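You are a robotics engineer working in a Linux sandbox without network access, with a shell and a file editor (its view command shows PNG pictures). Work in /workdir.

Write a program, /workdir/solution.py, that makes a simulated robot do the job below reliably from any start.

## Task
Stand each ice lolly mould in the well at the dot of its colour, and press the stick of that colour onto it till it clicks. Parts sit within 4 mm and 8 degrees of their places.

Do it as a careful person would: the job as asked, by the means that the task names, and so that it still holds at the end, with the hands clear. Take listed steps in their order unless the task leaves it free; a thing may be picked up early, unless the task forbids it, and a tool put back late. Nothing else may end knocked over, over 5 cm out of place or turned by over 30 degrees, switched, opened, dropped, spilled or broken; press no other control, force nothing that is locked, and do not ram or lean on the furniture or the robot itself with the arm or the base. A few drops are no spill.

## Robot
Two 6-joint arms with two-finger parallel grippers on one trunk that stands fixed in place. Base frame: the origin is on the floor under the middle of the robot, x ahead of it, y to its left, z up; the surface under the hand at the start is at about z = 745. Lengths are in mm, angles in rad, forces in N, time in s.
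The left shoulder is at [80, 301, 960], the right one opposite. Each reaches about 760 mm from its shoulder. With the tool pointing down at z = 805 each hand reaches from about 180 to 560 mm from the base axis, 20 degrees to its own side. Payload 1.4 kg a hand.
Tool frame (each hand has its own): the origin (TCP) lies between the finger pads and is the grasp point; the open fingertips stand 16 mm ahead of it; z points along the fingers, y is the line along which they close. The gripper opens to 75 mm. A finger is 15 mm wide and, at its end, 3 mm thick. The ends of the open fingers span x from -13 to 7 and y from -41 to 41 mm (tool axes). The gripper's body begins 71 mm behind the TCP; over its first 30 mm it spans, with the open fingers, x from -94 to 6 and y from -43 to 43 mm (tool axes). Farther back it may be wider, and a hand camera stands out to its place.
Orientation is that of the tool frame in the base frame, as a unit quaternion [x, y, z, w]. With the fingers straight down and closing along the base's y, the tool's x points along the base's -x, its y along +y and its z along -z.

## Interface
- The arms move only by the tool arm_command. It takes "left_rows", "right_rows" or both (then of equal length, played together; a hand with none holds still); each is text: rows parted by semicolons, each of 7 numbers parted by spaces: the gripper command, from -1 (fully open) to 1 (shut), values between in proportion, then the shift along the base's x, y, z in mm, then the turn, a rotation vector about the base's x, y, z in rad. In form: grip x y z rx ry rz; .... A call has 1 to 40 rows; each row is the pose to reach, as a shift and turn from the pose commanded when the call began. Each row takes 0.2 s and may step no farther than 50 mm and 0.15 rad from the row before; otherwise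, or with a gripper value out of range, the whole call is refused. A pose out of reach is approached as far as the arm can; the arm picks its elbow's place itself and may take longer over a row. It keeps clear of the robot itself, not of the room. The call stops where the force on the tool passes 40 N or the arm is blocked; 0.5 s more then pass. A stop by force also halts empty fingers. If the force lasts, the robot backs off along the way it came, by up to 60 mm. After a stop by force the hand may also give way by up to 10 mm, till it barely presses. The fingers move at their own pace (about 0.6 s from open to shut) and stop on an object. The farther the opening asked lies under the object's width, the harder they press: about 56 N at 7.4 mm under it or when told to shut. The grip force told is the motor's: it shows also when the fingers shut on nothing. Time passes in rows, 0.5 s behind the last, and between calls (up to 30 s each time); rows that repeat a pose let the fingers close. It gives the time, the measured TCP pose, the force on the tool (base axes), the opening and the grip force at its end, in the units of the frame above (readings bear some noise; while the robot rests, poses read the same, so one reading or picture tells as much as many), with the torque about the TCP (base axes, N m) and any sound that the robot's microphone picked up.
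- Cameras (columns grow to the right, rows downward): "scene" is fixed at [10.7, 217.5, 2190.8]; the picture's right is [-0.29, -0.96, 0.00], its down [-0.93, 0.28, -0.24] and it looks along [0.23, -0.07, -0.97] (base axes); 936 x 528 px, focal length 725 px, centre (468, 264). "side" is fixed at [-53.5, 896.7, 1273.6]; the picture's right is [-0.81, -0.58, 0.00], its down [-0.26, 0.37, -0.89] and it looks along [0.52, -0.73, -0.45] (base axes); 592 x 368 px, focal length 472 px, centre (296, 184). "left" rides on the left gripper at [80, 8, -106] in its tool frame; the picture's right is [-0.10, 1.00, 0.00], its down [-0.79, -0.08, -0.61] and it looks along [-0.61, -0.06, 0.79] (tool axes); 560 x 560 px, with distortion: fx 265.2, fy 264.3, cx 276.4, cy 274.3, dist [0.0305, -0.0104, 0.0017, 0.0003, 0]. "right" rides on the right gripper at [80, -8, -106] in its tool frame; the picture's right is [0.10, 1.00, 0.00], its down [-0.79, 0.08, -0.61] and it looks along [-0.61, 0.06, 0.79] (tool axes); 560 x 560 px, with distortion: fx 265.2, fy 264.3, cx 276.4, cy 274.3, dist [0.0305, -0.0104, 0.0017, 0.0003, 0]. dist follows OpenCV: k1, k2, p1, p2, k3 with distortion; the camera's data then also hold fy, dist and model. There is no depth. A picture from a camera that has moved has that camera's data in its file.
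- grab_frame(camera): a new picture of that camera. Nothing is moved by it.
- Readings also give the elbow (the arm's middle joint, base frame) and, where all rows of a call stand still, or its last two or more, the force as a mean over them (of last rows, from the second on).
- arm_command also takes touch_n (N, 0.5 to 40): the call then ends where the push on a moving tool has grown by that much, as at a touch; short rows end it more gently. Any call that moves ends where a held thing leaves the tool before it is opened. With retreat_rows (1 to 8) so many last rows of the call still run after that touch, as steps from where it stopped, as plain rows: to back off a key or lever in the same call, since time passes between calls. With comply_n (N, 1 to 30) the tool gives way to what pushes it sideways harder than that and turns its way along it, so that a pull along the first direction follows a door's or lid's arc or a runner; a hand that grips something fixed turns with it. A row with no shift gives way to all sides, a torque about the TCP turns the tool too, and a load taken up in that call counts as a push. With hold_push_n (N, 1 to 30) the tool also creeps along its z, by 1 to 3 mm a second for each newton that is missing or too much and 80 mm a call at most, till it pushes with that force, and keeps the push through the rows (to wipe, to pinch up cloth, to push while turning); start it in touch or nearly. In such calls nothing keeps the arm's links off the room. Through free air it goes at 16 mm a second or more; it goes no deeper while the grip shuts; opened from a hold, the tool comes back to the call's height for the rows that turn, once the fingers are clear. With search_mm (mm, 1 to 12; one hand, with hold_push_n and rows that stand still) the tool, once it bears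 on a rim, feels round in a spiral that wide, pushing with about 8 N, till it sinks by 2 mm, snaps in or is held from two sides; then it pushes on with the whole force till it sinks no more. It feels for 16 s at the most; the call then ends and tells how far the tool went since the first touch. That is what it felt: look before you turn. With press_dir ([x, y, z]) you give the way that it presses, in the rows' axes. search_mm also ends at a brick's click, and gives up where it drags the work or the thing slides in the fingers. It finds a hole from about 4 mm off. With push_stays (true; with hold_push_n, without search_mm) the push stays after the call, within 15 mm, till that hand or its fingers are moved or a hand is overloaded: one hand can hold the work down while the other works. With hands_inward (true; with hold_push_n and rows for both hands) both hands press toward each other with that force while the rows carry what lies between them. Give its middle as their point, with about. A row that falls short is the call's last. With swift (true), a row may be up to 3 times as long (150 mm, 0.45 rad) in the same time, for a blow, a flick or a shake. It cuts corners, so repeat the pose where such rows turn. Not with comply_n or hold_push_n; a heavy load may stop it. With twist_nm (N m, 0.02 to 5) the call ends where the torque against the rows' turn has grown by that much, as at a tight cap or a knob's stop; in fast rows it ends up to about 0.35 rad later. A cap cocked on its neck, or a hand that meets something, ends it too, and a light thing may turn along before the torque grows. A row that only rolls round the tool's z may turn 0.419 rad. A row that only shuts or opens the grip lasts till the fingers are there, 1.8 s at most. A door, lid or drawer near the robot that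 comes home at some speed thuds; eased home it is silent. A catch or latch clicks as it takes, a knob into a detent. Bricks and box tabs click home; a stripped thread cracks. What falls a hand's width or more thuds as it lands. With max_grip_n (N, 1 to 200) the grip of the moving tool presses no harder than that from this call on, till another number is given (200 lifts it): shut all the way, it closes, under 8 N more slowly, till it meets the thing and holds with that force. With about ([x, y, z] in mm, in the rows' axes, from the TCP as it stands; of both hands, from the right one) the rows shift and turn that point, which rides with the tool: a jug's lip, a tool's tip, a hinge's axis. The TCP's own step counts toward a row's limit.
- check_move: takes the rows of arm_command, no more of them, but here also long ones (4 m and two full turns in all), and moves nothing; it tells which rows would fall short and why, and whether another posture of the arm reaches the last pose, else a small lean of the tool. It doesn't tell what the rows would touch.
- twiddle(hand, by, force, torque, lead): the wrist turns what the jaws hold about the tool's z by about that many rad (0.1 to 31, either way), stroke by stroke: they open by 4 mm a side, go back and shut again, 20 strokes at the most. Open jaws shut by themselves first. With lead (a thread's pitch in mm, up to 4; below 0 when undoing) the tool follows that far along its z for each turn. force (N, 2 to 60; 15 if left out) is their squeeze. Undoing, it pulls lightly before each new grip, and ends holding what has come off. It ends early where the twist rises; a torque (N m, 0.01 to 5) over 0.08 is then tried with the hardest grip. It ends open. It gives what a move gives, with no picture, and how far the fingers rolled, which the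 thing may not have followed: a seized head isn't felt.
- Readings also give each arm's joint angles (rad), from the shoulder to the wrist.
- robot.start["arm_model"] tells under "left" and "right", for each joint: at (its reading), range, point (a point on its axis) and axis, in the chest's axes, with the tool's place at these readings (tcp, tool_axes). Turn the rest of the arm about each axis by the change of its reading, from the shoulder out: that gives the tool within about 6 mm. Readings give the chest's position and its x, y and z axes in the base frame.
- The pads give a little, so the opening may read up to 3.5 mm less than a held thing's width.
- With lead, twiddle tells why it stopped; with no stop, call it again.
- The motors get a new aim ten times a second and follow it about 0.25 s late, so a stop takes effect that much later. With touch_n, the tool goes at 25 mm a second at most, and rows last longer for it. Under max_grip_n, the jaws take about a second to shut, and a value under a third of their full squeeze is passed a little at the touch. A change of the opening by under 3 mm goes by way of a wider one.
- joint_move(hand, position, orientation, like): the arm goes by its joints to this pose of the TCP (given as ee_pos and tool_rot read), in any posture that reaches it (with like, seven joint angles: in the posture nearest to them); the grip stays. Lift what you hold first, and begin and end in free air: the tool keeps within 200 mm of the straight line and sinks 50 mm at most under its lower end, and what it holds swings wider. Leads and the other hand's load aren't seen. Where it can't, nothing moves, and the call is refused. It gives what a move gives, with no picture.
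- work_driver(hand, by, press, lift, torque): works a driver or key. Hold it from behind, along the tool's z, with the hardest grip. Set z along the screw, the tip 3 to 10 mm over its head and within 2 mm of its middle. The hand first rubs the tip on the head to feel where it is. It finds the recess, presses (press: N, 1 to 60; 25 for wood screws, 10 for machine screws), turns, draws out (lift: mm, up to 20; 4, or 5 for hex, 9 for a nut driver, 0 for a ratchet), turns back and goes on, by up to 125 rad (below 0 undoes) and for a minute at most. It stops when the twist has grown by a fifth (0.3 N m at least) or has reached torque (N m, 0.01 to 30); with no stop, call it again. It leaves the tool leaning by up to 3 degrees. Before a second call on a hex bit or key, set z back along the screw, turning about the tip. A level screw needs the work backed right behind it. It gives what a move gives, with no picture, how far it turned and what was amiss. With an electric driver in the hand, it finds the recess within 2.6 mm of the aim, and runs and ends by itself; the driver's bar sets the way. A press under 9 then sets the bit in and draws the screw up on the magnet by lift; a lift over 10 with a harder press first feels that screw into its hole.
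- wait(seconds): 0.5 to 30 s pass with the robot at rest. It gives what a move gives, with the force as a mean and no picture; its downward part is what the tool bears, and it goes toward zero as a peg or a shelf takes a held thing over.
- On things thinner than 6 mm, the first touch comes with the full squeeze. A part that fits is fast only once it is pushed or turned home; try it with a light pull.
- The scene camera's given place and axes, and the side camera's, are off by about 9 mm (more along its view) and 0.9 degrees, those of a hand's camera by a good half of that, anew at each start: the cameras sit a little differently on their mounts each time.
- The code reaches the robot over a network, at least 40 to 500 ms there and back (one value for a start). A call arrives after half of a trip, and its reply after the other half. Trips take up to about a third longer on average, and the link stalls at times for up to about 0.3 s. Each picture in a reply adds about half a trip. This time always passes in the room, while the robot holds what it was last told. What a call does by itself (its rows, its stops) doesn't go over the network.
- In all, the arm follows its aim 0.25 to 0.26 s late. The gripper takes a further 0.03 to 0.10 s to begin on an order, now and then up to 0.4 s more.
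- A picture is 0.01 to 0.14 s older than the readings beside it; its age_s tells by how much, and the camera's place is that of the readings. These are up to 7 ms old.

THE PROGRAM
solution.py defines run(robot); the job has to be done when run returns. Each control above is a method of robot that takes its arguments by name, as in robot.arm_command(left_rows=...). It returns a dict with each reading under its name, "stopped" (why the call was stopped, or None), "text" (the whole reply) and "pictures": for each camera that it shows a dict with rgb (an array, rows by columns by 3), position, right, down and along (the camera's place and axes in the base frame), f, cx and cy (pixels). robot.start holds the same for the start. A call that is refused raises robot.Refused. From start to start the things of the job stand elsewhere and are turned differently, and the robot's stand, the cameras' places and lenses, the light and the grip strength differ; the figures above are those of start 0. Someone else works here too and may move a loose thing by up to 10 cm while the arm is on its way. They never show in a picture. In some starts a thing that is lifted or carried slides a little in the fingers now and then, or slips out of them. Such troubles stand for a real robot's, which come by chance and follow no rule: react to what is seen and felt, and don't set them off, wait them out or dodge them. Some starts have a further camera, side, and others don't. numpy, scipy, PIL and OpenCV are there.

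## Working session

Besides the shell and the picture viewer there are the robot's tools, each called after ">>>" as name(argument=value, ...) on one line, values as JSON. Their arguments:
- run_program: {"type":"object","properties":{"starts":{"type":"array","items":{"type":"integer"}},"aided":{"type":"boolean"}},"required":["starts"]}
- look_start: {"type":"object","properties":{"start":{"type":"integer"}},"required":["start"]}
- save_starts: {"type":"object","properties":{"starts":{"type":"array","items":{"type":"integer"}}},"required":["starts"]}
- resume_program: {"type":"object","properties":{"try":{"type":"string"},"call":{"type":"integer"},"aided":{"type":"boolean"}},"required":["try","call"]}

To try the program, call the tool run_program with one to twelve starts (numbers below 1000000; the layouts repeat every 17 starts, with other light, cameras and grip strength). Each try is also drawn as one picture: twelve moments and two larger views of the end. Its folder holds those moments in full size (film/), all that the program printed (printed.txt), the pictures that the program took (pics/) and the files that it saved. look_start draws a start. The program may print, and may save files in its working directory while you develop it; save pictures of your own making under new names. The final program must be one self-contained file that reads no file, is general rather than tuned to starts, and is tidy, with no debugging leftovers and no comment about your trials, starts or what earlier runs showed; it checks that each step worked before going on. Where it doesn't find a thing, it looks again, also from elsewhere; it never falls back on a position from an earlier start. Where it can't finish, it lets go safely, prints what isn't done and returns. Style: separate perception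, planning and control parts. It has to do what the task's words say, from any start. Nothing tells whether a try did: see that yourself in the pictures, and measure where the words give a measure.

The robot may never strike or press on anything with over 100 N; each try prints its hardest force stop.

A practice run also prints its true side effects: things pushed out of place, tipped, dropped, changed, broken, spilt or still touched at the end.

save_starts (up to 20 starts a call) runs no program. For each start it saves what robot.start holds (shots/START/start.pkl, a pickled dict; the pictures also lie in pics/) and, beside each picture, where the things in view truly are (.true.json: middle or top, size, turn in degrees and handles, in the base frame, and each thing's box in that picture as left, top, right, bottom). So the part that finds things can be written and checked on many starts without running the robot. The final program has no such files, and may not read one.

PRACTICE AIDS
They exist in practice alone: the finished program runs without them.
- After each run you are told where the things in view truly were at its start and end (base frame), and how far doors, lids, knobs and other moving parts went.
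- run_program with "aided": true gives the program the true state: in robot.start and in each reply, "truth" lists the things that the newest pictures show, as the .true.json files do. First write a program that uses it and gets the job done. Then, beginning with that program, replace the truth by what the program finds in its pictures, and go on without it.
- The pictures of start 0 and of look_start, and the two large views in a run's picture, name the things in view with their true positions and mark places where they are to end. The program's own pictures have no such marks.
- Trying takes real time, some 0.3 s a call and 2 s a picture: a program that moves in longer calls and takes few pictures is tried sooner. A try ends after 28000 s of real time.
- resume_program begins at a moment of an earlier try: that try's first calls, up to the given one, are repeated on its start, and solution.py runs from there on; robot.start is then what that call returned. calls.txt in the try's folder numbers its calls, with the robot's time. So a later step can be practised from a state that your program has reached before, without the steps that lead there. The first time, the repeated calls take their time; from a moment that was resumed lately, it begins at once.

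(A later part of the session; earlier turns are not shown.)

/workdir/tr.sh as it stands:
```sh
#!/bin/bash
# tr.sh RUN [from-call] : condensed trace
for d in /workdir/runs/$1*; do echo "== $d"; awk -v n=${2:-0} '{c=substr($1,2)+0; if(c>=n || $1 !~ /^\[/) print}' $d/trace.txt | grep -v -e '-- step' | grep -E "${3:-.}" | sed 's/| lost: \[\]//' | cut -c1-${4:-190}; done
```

View /workdir/runs/025_start4/film.png

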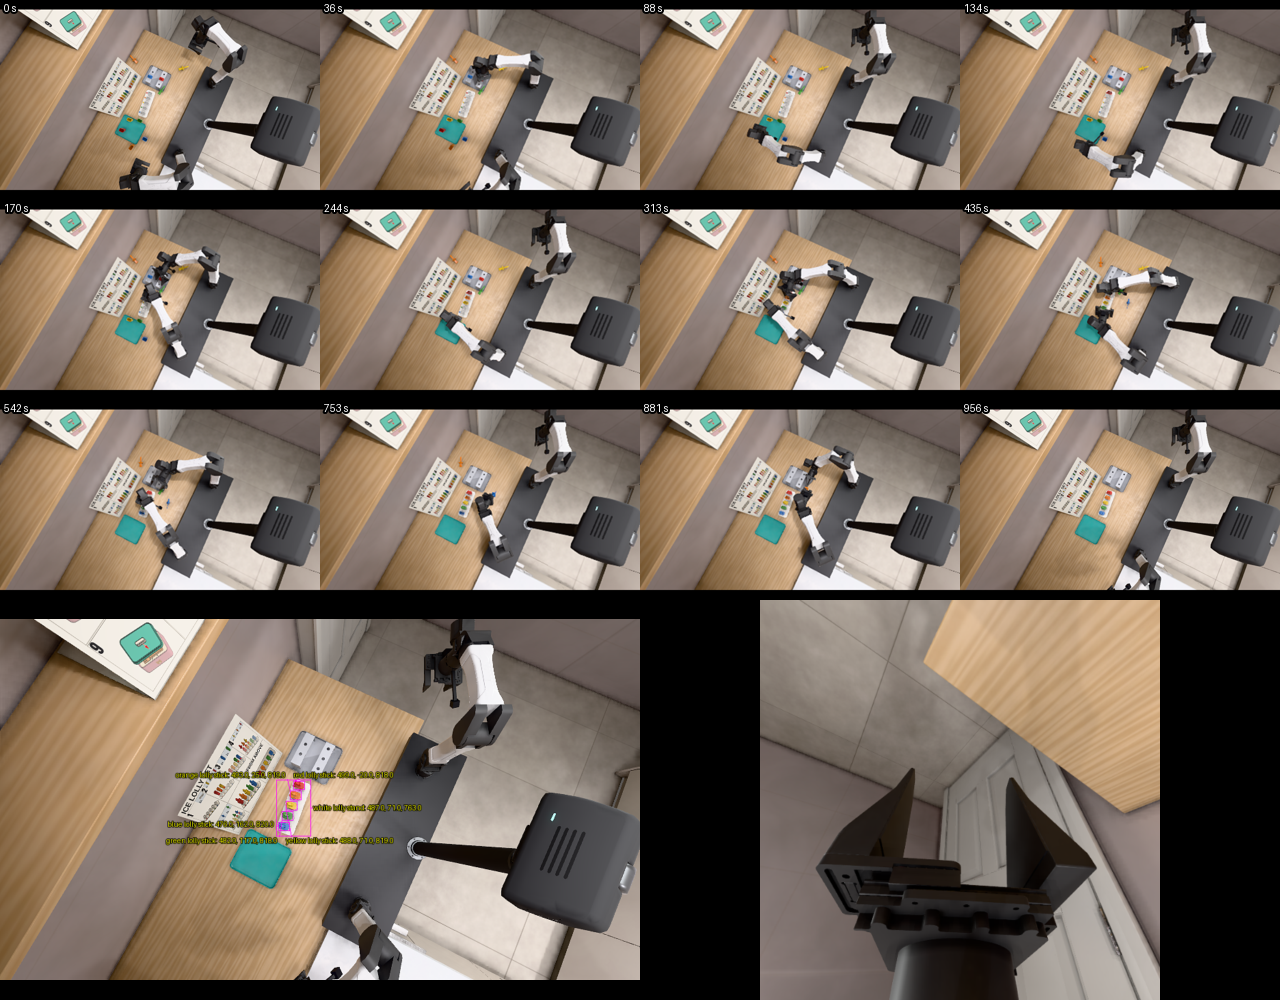

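View /workdir/v/a.png

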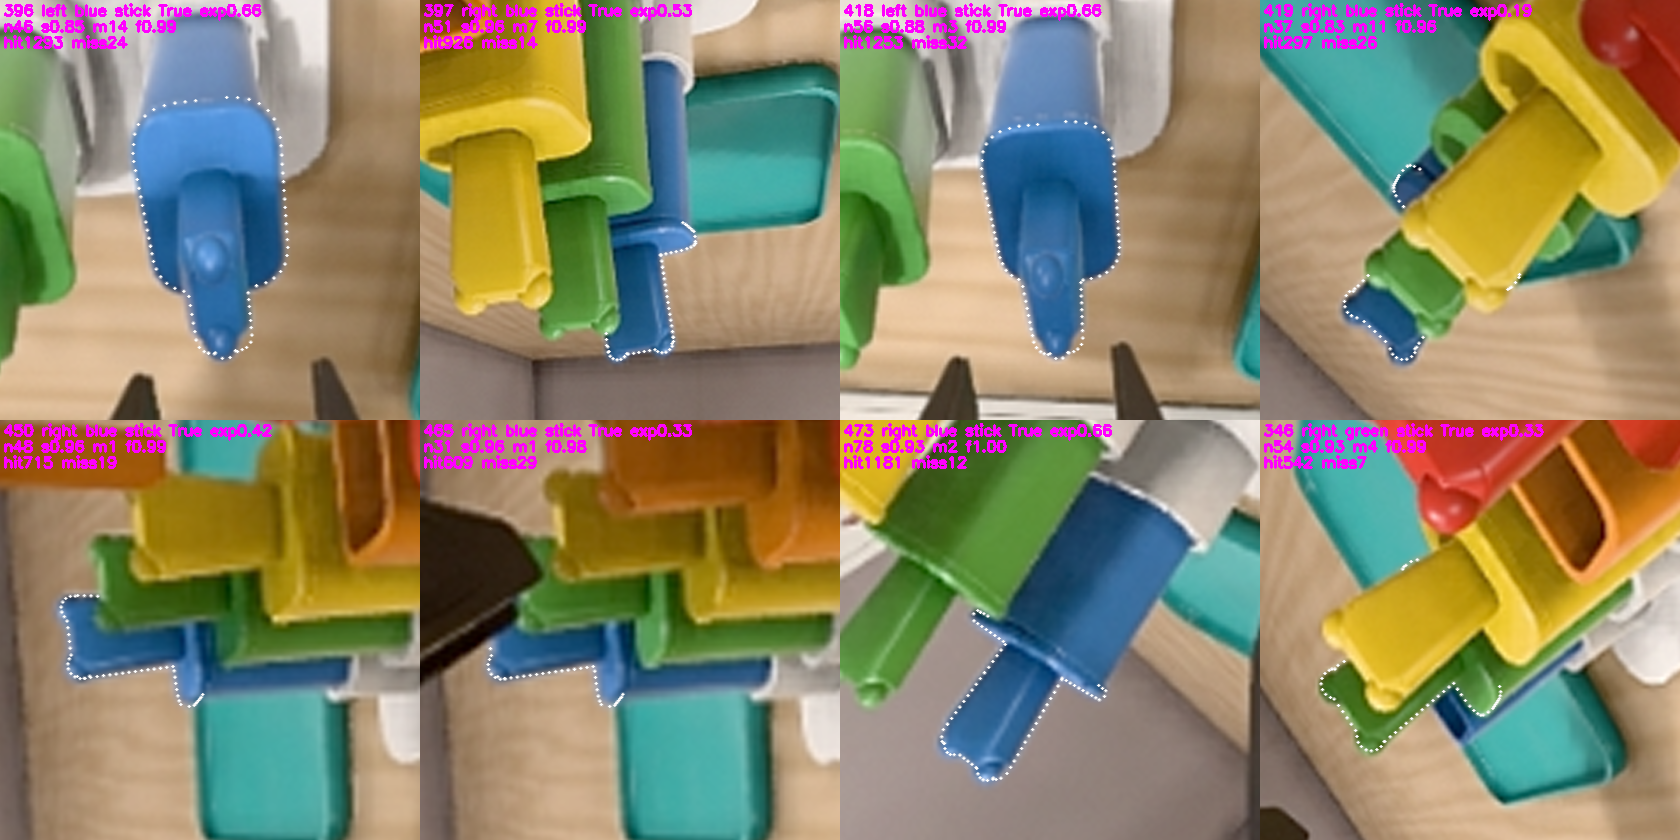

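```bash
cd /workdir; cat src/dims.py src/b_shapes.py; grep -h "HOME.*stick" runs/02[1-5]_*/trace.txt | awk '{print $NF, $(NF-2)}' | sort | uniq -c
```

```text
MOULD = dict(x=27.0, y=41.0, r=7.6, height=72.0, foot_x=19.5, foot_y=33.5, foot_r=6.0, wall=2.4)
STICK = dict(x=29.1, y=42.9, r=8.6, flange=2.75, plug_x=21.7, plug_y=34.8, plug_r=5.3, plug=6.0, chamfer=1.5,
             blade_x=3.6, blade_y=11.85, blade=54.6, point=3.9, point_y=7.7,
             grip_x=10.6, grip_y=23.5, neck_y=18.7, grip_r=2.4, grip=36.5, ear_r=4.2, ear_y=8.6, ear_z=34.5)
STAND = dict(x=248.0, y=83.7, r=17.3, base=5.6, floor=10.0, plate=10.0, height=36.0, pitch=46.1, well_x=31.5, well_y=45.6, well_r=11.8,
             wall=3.8, dot_y=-31.6, dot_r=6.6)
TRAY = dict(x=189.5, y=220.3, r=16.5, rim=9.0, flare=0.3)
RACK = dict(x=190.0, y=221.5, r=18.0, rim=10.0, flare=1.0, row=50.0, deck=46.0, front=76.0, back=76.0, height=60.0, hole_r=7.0)
LEAFLET = dict(x=420.0, y=149.0, height=265.0)
# ======================================================================================
# Shapes: the things of the job and the gripper, each a set of convex blocks
# ======================================================================================

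COLOURS = ("red", "orange", "yellow", "green", "blue")
#DIMS


def rounded(width, depth, radius, z, x=0.0, y=0.0, steps=4):
    """Outline of a rounded rectangle at height z, counter-clockwise."""
    arcs = []
    for k, (sx, sy) in enumerate(((1, 1), (-1, 1), (-1, -1), (1, -1))):
        a = (k + np.linspace(0, 1, steps)) * np.pi / 2
        arcs.append(np.c_[x + sx * (width / 2 - radius) + radius * np.cos(a),
                          y + sy * (depth / 2 - radius) + radius * np.sin(a), np.full(steps, z)])
    return np.vstack(arcs)


def circle(radius, x, y, z):
    a = np.arange(16) * np.pi / 8
    return np.c_[x + radius * np.cos(a), y + radius * np.sin(a), np.full(16, z)]


def box(xs, ys, zs):
    return np.array(list(itertools.product(xs, ys, zs)), float)


def points_along(a, b, spacing):
    n = max(1, round(np.linalg.norm(b - a) / spacing))
    return a + (b - a) * ((np.arange(n) + 0.5) / n)[:, None]


class Block:
    """Convex hull of some corners, with its face planes and its edges."""

    def __init__(self, *corners):
        corners = np.vstack(corners)
        hull = ConvexHull(corners)
        self.corners, self.triangles = corners[hull.vertices], corners[hull.simplices]
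        self.centre = (corners.min(0) + corners.max(0)) / 2
        self.radius = np.linalg.norm(corners - self.centre, axis=1).max()
        _, first, face = np.unique(hull.equations.round(4) + 0.0, axis=0, return_index=True, return_inverse=True)
        self.planes = hull.equations[first]
        self.edges = []
        for i, (simplex, neighbours) in enumerate(zip(hull.simplices, hull.neighbors)):
            for k, j in enumerate(neighbours):
                if j > i and face[i] != face[j]:
                    a, b = corners[np.delete(simplex, k)]
                    self.edges.append((a, b, hull.equations[i, :3], hull.equations[j, :3]))


class Shape:
    """Blocks, with points on the edges that a picture can show.

    A block's outline counts where nothing of the same shape lies behind it. A loop is a line
    on a face that looks up: (corners, feature, +1 if the feature is inside else -1).
    """

    def __init__(self, blocks, feature, spacing, loops=(), outlined=None):
        self.blocks, self.feature, self.spacing = blocks, feature, spacing
        self.corners = np.vstack([b.corners for b in blocks])
        self.low, self.high = self.corners.min(0), self.corners.max(0)
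        self.centre = (self.low + self.high) / 2
        self.radius = np.linalg.norm(self.corners - self.centre, axis=1).max()
        rows, features = [], []
        for block in blocks if outlined is None else outlined:
            index = blocks.index(block) if block in blocks else len(blocks)
            for a, b, n1, n2 in block.edges:
                for p in points_along(a, b, spacing):
                    rows.append([*p, *unit(b - a), *n1, *n2, *unit(n1 + n2), index])
                    features.append(feature)
        for corners, loop_feature, sense in loops:
            for a, b in zip(corners, np.roll(corners, -1, 0)):
                along = unit(b - a)
                for p in points_along(a, b, spacing):
                    rows.append([*p, *along, *UP, *UP, *(sense * np.cross(along, UP)), -1])
                    features.append(loop_feature)
        rows = np.array(rows).reshape(-1, 16)
        self.points, self.tangents, self.face1, self.face2, self.outward = np.split(rows[:, :15], 5, 1)
        self.owner, self.features = rows[:, 15].astype(int), np.array(features)

    def exact_distance(self, points):
        points = points.astype(np.float32)
        return np.min([(b.planes[:, :3].astype(np.float32) @ points.T + b.planes[:, 3:].astype(np.float32)).max(0) for b in self.blocks], 0)

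    @cached_property
    def field(self):
        """A grid of distances to the surface, with its first corner and its cell size."""
        cell = max(1.0, float(np.prod(self.high - self.low + 30) / 1e6) ** (1 / 3))
        axes = [np.arange(a - 15, b + 15 + cell, cell) for a, b in zip(self.low, self.high)]
        layers = np.stack(np.meshgrid(*axes, indexing="ij", copy=False), -1, dtype=np.float32)
        grid = np.array([self.exact_distance(layer.reshape(-1, 3)) for layer in layers]).reshape(layers.shape[:3])
        return grid, layers[0, 0, 0].copy(), cell

    def distance(self, points):
        grid, corner, cell = self.field
        index, beyond = 0, 0
        for axis, size in enumerate(grid.shape):
            place = (points[..., axis] - corner[axis]) / cell
            inside = np.clip(place, 0, size - 1)
            index, beyond = index * size + (inside + 0.5).astype(np.int32), beyond + (place - inside) ** 2
        near = grid.ravel()[index]
        return np.where(beyond > 0, np.sqrt(near ** 2 + cell ** 2 * beyond), near)

    @cached_property
    def cloud(self):
        """Points all over the surface, about as far apart as the edge points are."""
        points = []
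        for block in self.blocks:
            for a, b, c in block.triangles:
                n = int(max(np.linalg.norm(u - v) for u, v in ((a, b), (b, c), (c, a))) / self.spacing * 2) + 1
                i, j = np.triu_indices(n + 1)
                points.append(a + np.outer(i / n, b - a) + np.outer(1 - j / n, c - a))
        points = np.vstack([self.corners, *points])
        points = points[self.exact_distance(points) > -0.2]
        return points[np.sort(np.unique(np.rint(points / max(self.spacing, 3.0)), axis=0, return_index=True)[1])].astype(np.float32)


def make_mould(d):
    blocks = [Block(rounded(d["foot_x"], d["foot_y"], d["foot_r"], 0), rounded(d["x"], d["y"], d["r"], d["height"]))]
    mouth = rounded(d["x"] - 2 * d["wall"], d["y"] - 2 * d["wall"], d["r"] - d["wall"], d["height"])
    return Shape(blocks, "own", 2.0, [(mouth, "light", -1)])


def make_stick(d):
    """The origin is the middle of the flange's underside; z runs toward the handle."""
    ball = np.array([v for v in itertools.product((-1, 0, 1), repeat=3) if 0 < np.abs(v).sum() < 3], float)
    blocks = [
        Block(rounded(d["x"], d["y"], d["r"], 0), rounded(d["x"], d["y"], d["r"], d["flange"])),
        Block(rounded(d["plug_x"], d["plug_y"], d["plug_r"], 0),
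              rounded(d["plug_x"], d["plug_y"], d["plug_r"], d["chamfer"] - d["plug"]),
              rounded(d["plug_x"] - 2 * d["chamfer"], d["plug_y"] - 2 * d["chamfer"], d["plug_r"] - d["chamfer"], -d["plug"])),
        Block(rounded(d["blade_x"], d["blade_y"], 1.2, -d["plug"], steps=3),
              rounded(d["blade_x"], d["blade_y"], 1.2, d["point"] - d["blade"], steps=3),
              rounded(d["blade_x"] - 1, d["point_y"], 0.7, -d["blade"], steps=3)),
        Block(rounded(d["grip_x"], d["neck_y"], d["grip_r"], d["flange"], steps=3),
              rounded(d["grip_x"], d["grip_y"], d["grip_r"], d["grip"] - 2, steps=3),
              rounded(d["grip_x"] - 3, d["grip_y"] - 3, d["grip_r"] - 1.5, d["grip"], steps=3))]
    blocks += [Block(unit(ball) * d["ear_r"] + (0, s * d["ear_y"], d["ear_z"])) for s in (-1, 1)]
    return Shape(blocks, "own", 2.0)


def make_stand(d):
    blocks = [Block(rounded(d["x"], d["y"], d["r"], d["base"]), rounded(d["x"], d["y"], d["r"], d["plate"]))]
    loops = []
    for k in range(5):
        x = (k - 2) * d["pitch"]
        top = rounded(d["well_x"], d["well_y"], d["well_r"], d["height"], x)
        blocks.append(Block(rounded(d["well_x"], d["well_y"], d["well_r"], d["plate"], x), top))
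        mouth = rounded(d["well_x"] - 2 * d["wall"], d["well_y"] - 2 * d["wall"], d["well_r"] - d["wall"], d["height"], x)
        loops += [(top, "light", 1), (mouth, "light", -1), (circle(d["dot_r"], x, d["dot_y"], d["plate"] + 0.3), "pale", -1)]
    return Shape(blocks, "pale", 4.0, loops, outlined=blocks[:1])


def tray_blocks(d):
    """The hull of a tray, and the blocks of its floor and rim."""
    def outline(inset, z, steps=4):
        return rounded(d["x"] - 2 * inset, d["y"] - 2 * inset, d["r"] - inset, z, steps=steps)

    blocks = [Block(outline(5, 0), outline(5, 4))]
    rim = outline(3, 0, 3)
    for a, b in zip(rim, np.roll(rim, -1, 0)):
        across = 1.5 * np.cross(unit(b - a), UP)
        blocks.append(Block([p + s * across + z * UP for p in (a, b) for s in (-1, 1) for z in (3, d["rim"])]))
    return Block(outline(0, d["rim"]), outline(d["flare"], 1)), blocks


def make_tray(d):
    hull, blocks = tray_blocks(d)
    return Shape(blocks, "teal", 6.0, outlined=[hull])


def make_rack(d):
    """A tray with two bridges, whose holes hold sticks upright."""
    hull, blocks = tray_blocks(d)
    loops = []
    for y, half, holes in ((-d["row"], d["front"], (-50, 0, 50)), (d["row"], d["back"], (-25, 25))):
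        ys = (y - d["deck"] / 2, y + d["deck"] / 2)
        blocks.append(Block(box((-half, half), ys, (d["height"] - 3, d["height"]))))
        blocks += [Block(box((s * half, s * (half - 3)), ys, (4, d["height"] - 3))) for s in (-1, 1)]
        loops.append((box((-half, half), ys, [d["height"]])[[0, 2, 3, 1]], "light", 1))
        loops += [(circle(d["hole_r"], x, y, d["height"]), "light", -1) for x in holes]
    return Shape(blocks, "pale", 5.0, loops, outlined=[hull])


def make_leaflet(d):
    """A board that leans back on a prop; the origin is under its lower edge."""
    half = d["x"] / 2
    board = np.array([(-half, 0, 2), (half, 0, 2), (half, d["y"], d["height"]), (-half, d["y"], d["height"])])
    return Shape([Block(board, box((-half, half), (0, d["y"]), [0]))], "pale", 10.0, [(board, "pale", 1)], outlined=[])


MOULD_SHAPE, STICK_SHAPE, STAND_SHAPE = make_mould(MOULD), make_stick(STICK), make_stand(STAND)
TRAY_SHAPE, RACK_SHAPE, LEAFLET_SHAPE = make_tray(TRAY), make_rack(RACK), make_leaflet(LEAFLET)

# Sections through a finger: height along the tool's z, least x, greatest x, thickness.
FINGER = ((16, -5.8, 4.2, 3.3), (10, -11.5, 5.4, 3.5), (0, -20, 5.3, 5.4), (-12, -27.6, 5.4, 7.4), (-24, -35, 6.5, 11.2),
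          (-34, -44.3, 6.5, 15.5), (-52, -94, 7, 23), (-64, -94, 7, 25))
OPEN = 75.0
MOUNTS = {"left": from_vector([79.5, 7.7, -105.3, -0.4968, -0.5475, 1.6022]),
          "right": from_vector([79.6, -7.85, -106.0, -0.5334, -0.4838, 1.4150])}


def finger_blocks(sign, gap=0.0):
    sections = [box((back, front), sign * (gap / 2 + np.array([0.6, thick])), [z]) for z, back, front, thick in FINGER]
    return [Block(a, b) for a, b in zip(sections, sections[1:])]


def rod(a, b, radius):
    axis = unit(np.subtract(b, a))
    u = unit(np.cross(axis, (0.3, 0.9, 0.1)))
    ring = circle(radius, 0, 0, 0)[::2, :2] @ np.array([u, np.cross(axis, u)])
    return Block(ring + a, ring + b)


def solid(spacing, *blocks):
    return Shape(list(blocks), "dark", spacing, outlined=[])


def make_open_fingers():
    fingers = [finger_blocks(sign, OPEN) for sign in (-1, 1)]
    return Shape(fingers[0] + fingers[1], "dark", 2.0, outlined=fingers[0][:5] + fingers[1][:5])


OPEN_FINGERS = make_open_fingers()
TIP_SHAPES = {sign: solid(3.0, *finger_blocks(sign)[:3]) for sign in (-1, 1)}
ROOT_SHAPES = {sign: solid(7.0, *finger_blocks(sign)[3:]) for sign in (-1, 1)}
PALM_SHAPE = solid(13.0, Block(box((-94, 8), (-50, 50), (-84, -58))), rod((-44, 0, -84), (-44, 0, -195), 32))
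CAMERA_SHAPES = {h: solid(8.0, Block(carry(MOUNTS[h], box((-11, 11), (-11, 11), (-23, 0)))), rod((-20, 0, -117), (85, 8 * SIDE[h], -115), 6))
                 for h in HANDS}
LINK_SHAPES = {h: {1: solid(30.0, rod((0, 0, -45), (0, 0, UPPER_ARM + 45), 56)),
                   2: solid(25.0, rod((-35, 0, 45), (280, 0, 60), 52)),
                   3: solid(20.0, Block(box((-42, 42), (-42, 42), (-40, 35))), rod((-45, 0, -74), (85, 0, -74), 36))}
               for h in HANDS}
SHELF_SHAPE = solid(40.0, Block(box((0, 160), (-450, 450), (700, 870))))
UNSEEN_SHAPE = solid(40.0, Block(box((170, 860), (-750, 750), (700, 860))), Block(box((620, 860), (-750, 750), (700, 1020))))
WALL_X = 860.0


def gripper_bodies(hand, T, gap, margin=0.0):
    """The gripper's bodies (shape, pose, margin); the margin is least at the fingertips."""
    bodies = [(PALM_SHAPE, T, margin + 3), (CAMERA_SHAPES[hand], T, margin + 3)]
    for sign in (-1, 1):
        finger = T @ pose(p=np.multiply.outer(gap, (0, sign / 2, 0)))
        bodies += [(TIP_SHAPES[sign], finger, margin), (ROOT_SHAPES[sign], finger, margin + 1)]
    return bodies


def link_bodies(hand, joints, margin=0.0):
    frames = link_frames(hand, joints)
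    return [(shape, frames[k], margin + 8) for k, shape in LINK_SHAPES[hand].items()]
     67 0 818.0]
     38 0 819.0]
     10 1 819.0]
      1 3 820.0]
```

```bash
cd /workdir; for r in 025_start32 025_start15 025_start29 025_start12 025_start24; do echo == $r; cat runs/$r/printed.txt; ./tr.sh $r 0 'TROUBLE|END|SHIFT|RESTOR|EASING|easing|RAKE|rack' 170; done
```

```text
== 025_start32
Trouble: the blue stick has caught on the rack
Trouble: the rack isn't seen where it was
All five moulds stand in their wells, with their sticks clicked on.
== /workdir/runs/025_start32
[3 t8 r14]   FIXTURE rack True [518.  -74.8 775. ]
[154 t404 r660] FETCH RAKE for orange stick
[167 t445 r714]   look left rack:True 1.5mm 0.2d 
[167 t445 r714]   lies_flat rack True
[167 t445 r714] RAKE orange stick at [782. -50. 762.] true [786.0, -64.0, 762.0] tilt 106 with yellow stick right room [40.6 16.2 15.6 55.5 91.2 94.7]
[322 t846 r1431] EASING orange stick
[322 t846 r1432]   easing False
[378 t980 r1692] EASING blue stick
[378 t980 r1806]   easing False
[395 t1065 r1913]   look left blue stick:False 0.0mm 0.0d | lost: ['rack', 'blue stick']
[398 t1074 r1928]   look right rack:False 0.9mm 0.1d | lost: ['stand', 'blue mould', 'blue stick', 'rack']
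[399 t1074 r1931]   FIXTURE rack False [505.3 -69.2 774.8]
[401 t1078 r1938]   look right rack:False 0.0mm 0.0d | lost: ['blue mould', 'blue stick', 'rack']
[401 t1078 r1938]   lies_flat rack False
[404 t1090 r1966] TROUBLE the blue stick has caught on the rack
[408 t1104 r1984]   FIXTURE rack True [516.6 -20.1 775. ]
[420 t1150 r2049]   look right blue stick:True 1.3mm 3.2d | lost: ['rack']
[420 t1150 r2049] TROUBLE the rack isn't seen where it was
[440 t1228 r2184]   look left rack:None 0.8mm 0.1d 
[443 t1238 r2200]   look left rack:True 5.6mm 0.1d 
[443 t1238 r2200]   lies_flat rack True
[492 t1358 r2381] SHIFT RACK right c0.9 from [515.8 -21.4] to [507.9 -69.8] turn 7 load []
[496 t1372 r2394]   look right rack:None 0.5mm 0.1d 
[498 t1375 r2398]   look right rack:None 0.2mm 0.0d 
[512 t1410 r2441] END cpu 363 rss 616 []
== 025_start15
Trouble: the fingers have missed the orange stick
All five moulds stand in their wells, with their sticks clicked on.
== /workdir/runs/025_start15
[3 t7 r12]   FIXTURE rack True [513.8 -74.1 775. ]
[168 t349 r595] FETCH RAKE for orange stick
[180 t385 r638]   look left rack:True 0.9mm 0.2d 
[180 t385 r638]   lies_flat rack True
[180 t385 r638] RAKE orange stick at [781. -50. 762.] true [786.0, -64.0, 762.0] tilt 106 with yellow stick right room [40.6 16.4 16.  55.9 93.4 94.6]
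[326 t681 r1172] EASING orange stick
[326 t681 r1173]   easing False
[339 t712 r1208] TROUBLE the fingers have missed the orange stick
[349 t740 r1251] FETCH RAKE for orange stick
[349 t740 r1261] EASING blue stick
[349 t740 r1312]   easing True
[349 t740 r1312] SHIFT RACK left c1.4 from [506.8 -70.5] to [ 390. -120.] turn 90 load ['blue stick']
[353 t784 r1355]   look left rack:True 1.1mm 0.2d 
[355 t786 r1359]   look left rack:True 1.6mm 0.2d 
[372 t828 r1423] FETCH RAKE for orange stick
[436 t1000 r1708]   look right rack:True 1.1mm 0.2d 
[436 t1000 r1708]   lies_flat rack True
[493 t1120 r1902] SHIFT RACK right c1.3 from [ 388.4 -120.5] to [507.3 -70. ] turn 88 load []
[495 t1125 r1908]   look right rack:True 2.2mm 0.4d 
[497 t1127 r1911]   look right rack:True 0.4mm 0.1d 
[513 t1162 r1960] END cpu 261 rss 613 []
== 025_start29
Trouble: the fingers don't get round the yellow stick
All five moulds stand in their wells, with their sticks clicked on.
== /workdir/runs/025_start29
[3 t8 r12]   FIXTURE rack True [513.5 -95.9 775. ]
[309 t709 r1178] EASING yellow stick
[309 t709 r1194]   easing True
[309 t709 r1194] SHIFT RACK right c0.6 from [ 504.6 -111.2] to [ 390. -160.] turn 90 load ['yellow stick']
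[312 t742 r1224]   look right rack:True 1.3mm 0.2d 
[314 t744 r1229]   look right rack:True 0.6mm 0.1d 
[348 t839 r1362] TROUBLE the fingers don't get round the yellow stick
[384 t934 r1495]   look left rack:True 1.0mm 0.1d 
[384 t934 r1495]   lies_flat rack True
[428 t1038 r1653] SHIFT RACK right c0.6 from [ 385.9 -163.1] to [ 507.1 -109.4] turn 89 load []
[431 t1049 r1663]   look right rack:True 0.3mm 0.1d 
[433 t1052 r1666]   look right rack:True 0.2mm 0.1d 
[448 t1094 r1715] END cpu 161 rss 438 []
== 025_start12
All five moulds stand in their wells, with their sticks clicked on.
== /workdir/runs/025_start12
[3 t7 r12]   FIXTURE rack True [499.2 -59.8 775. ]
[325 t639 r1161] EASING yellow stick
[325 t639 r1176]   easing True
[325 t639 r1176] SHIFT RACK right c0.6 from [ 503.9 -111. ] to [ 390. -160.] turn 90 load ['yellow stick']
[328 t680 r1214]   look right rack:True 1.4mm 0.2d 
[330 t682 r1218]   look right rack:True 0.6mm 0.1d 
[370 t780 r1394]   look left rack:True 1.1mm 0.1d 
[370 t780 r1394]   lies_flat rack True
[412 t868 r1557] SHIFT RACK right c0.6 from [ 388.8 -162.4] to [ 506.3 -108.8] turn 89 load []
[415 t877 r1567]   look right rack:True 1.3mm 0.2d 
[417 t879 r1571]   look right rack:True 0.5mm 0.1d 
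[432 t917 r1621] END cpu 171 rss 438 []
== 025_start24
All five moulds stand in their wells, with their sticks clicked on.
== /workdir/runs/025_start24
[3 t7 r13]   FIXTURE rack True [512.4  19.5 775. ]
[317 t696 r1185]   look left rack:True 3.1mm 0.4d 
[317 t696 r1185]   lies_flat rack True
[351 t764 r1336] EASING green stick
[351 t764 r1339]   easing False
[385 t843 r1469]   look left green stick:True 3.4mm 2.8d | lost: ['rack']
[387 t845 r1473]   look left green stick:True 0.6mm 0.5d | lost: ['rack']
[397 t867 r1511]   FIXTURE rack True [499.1  48.3 775. ]
[420 t908 r1604] EASING blue stick
[420 t908 r1654]   easing False
[491 t1090 r1913] END cpu 190 rss 458 []
```

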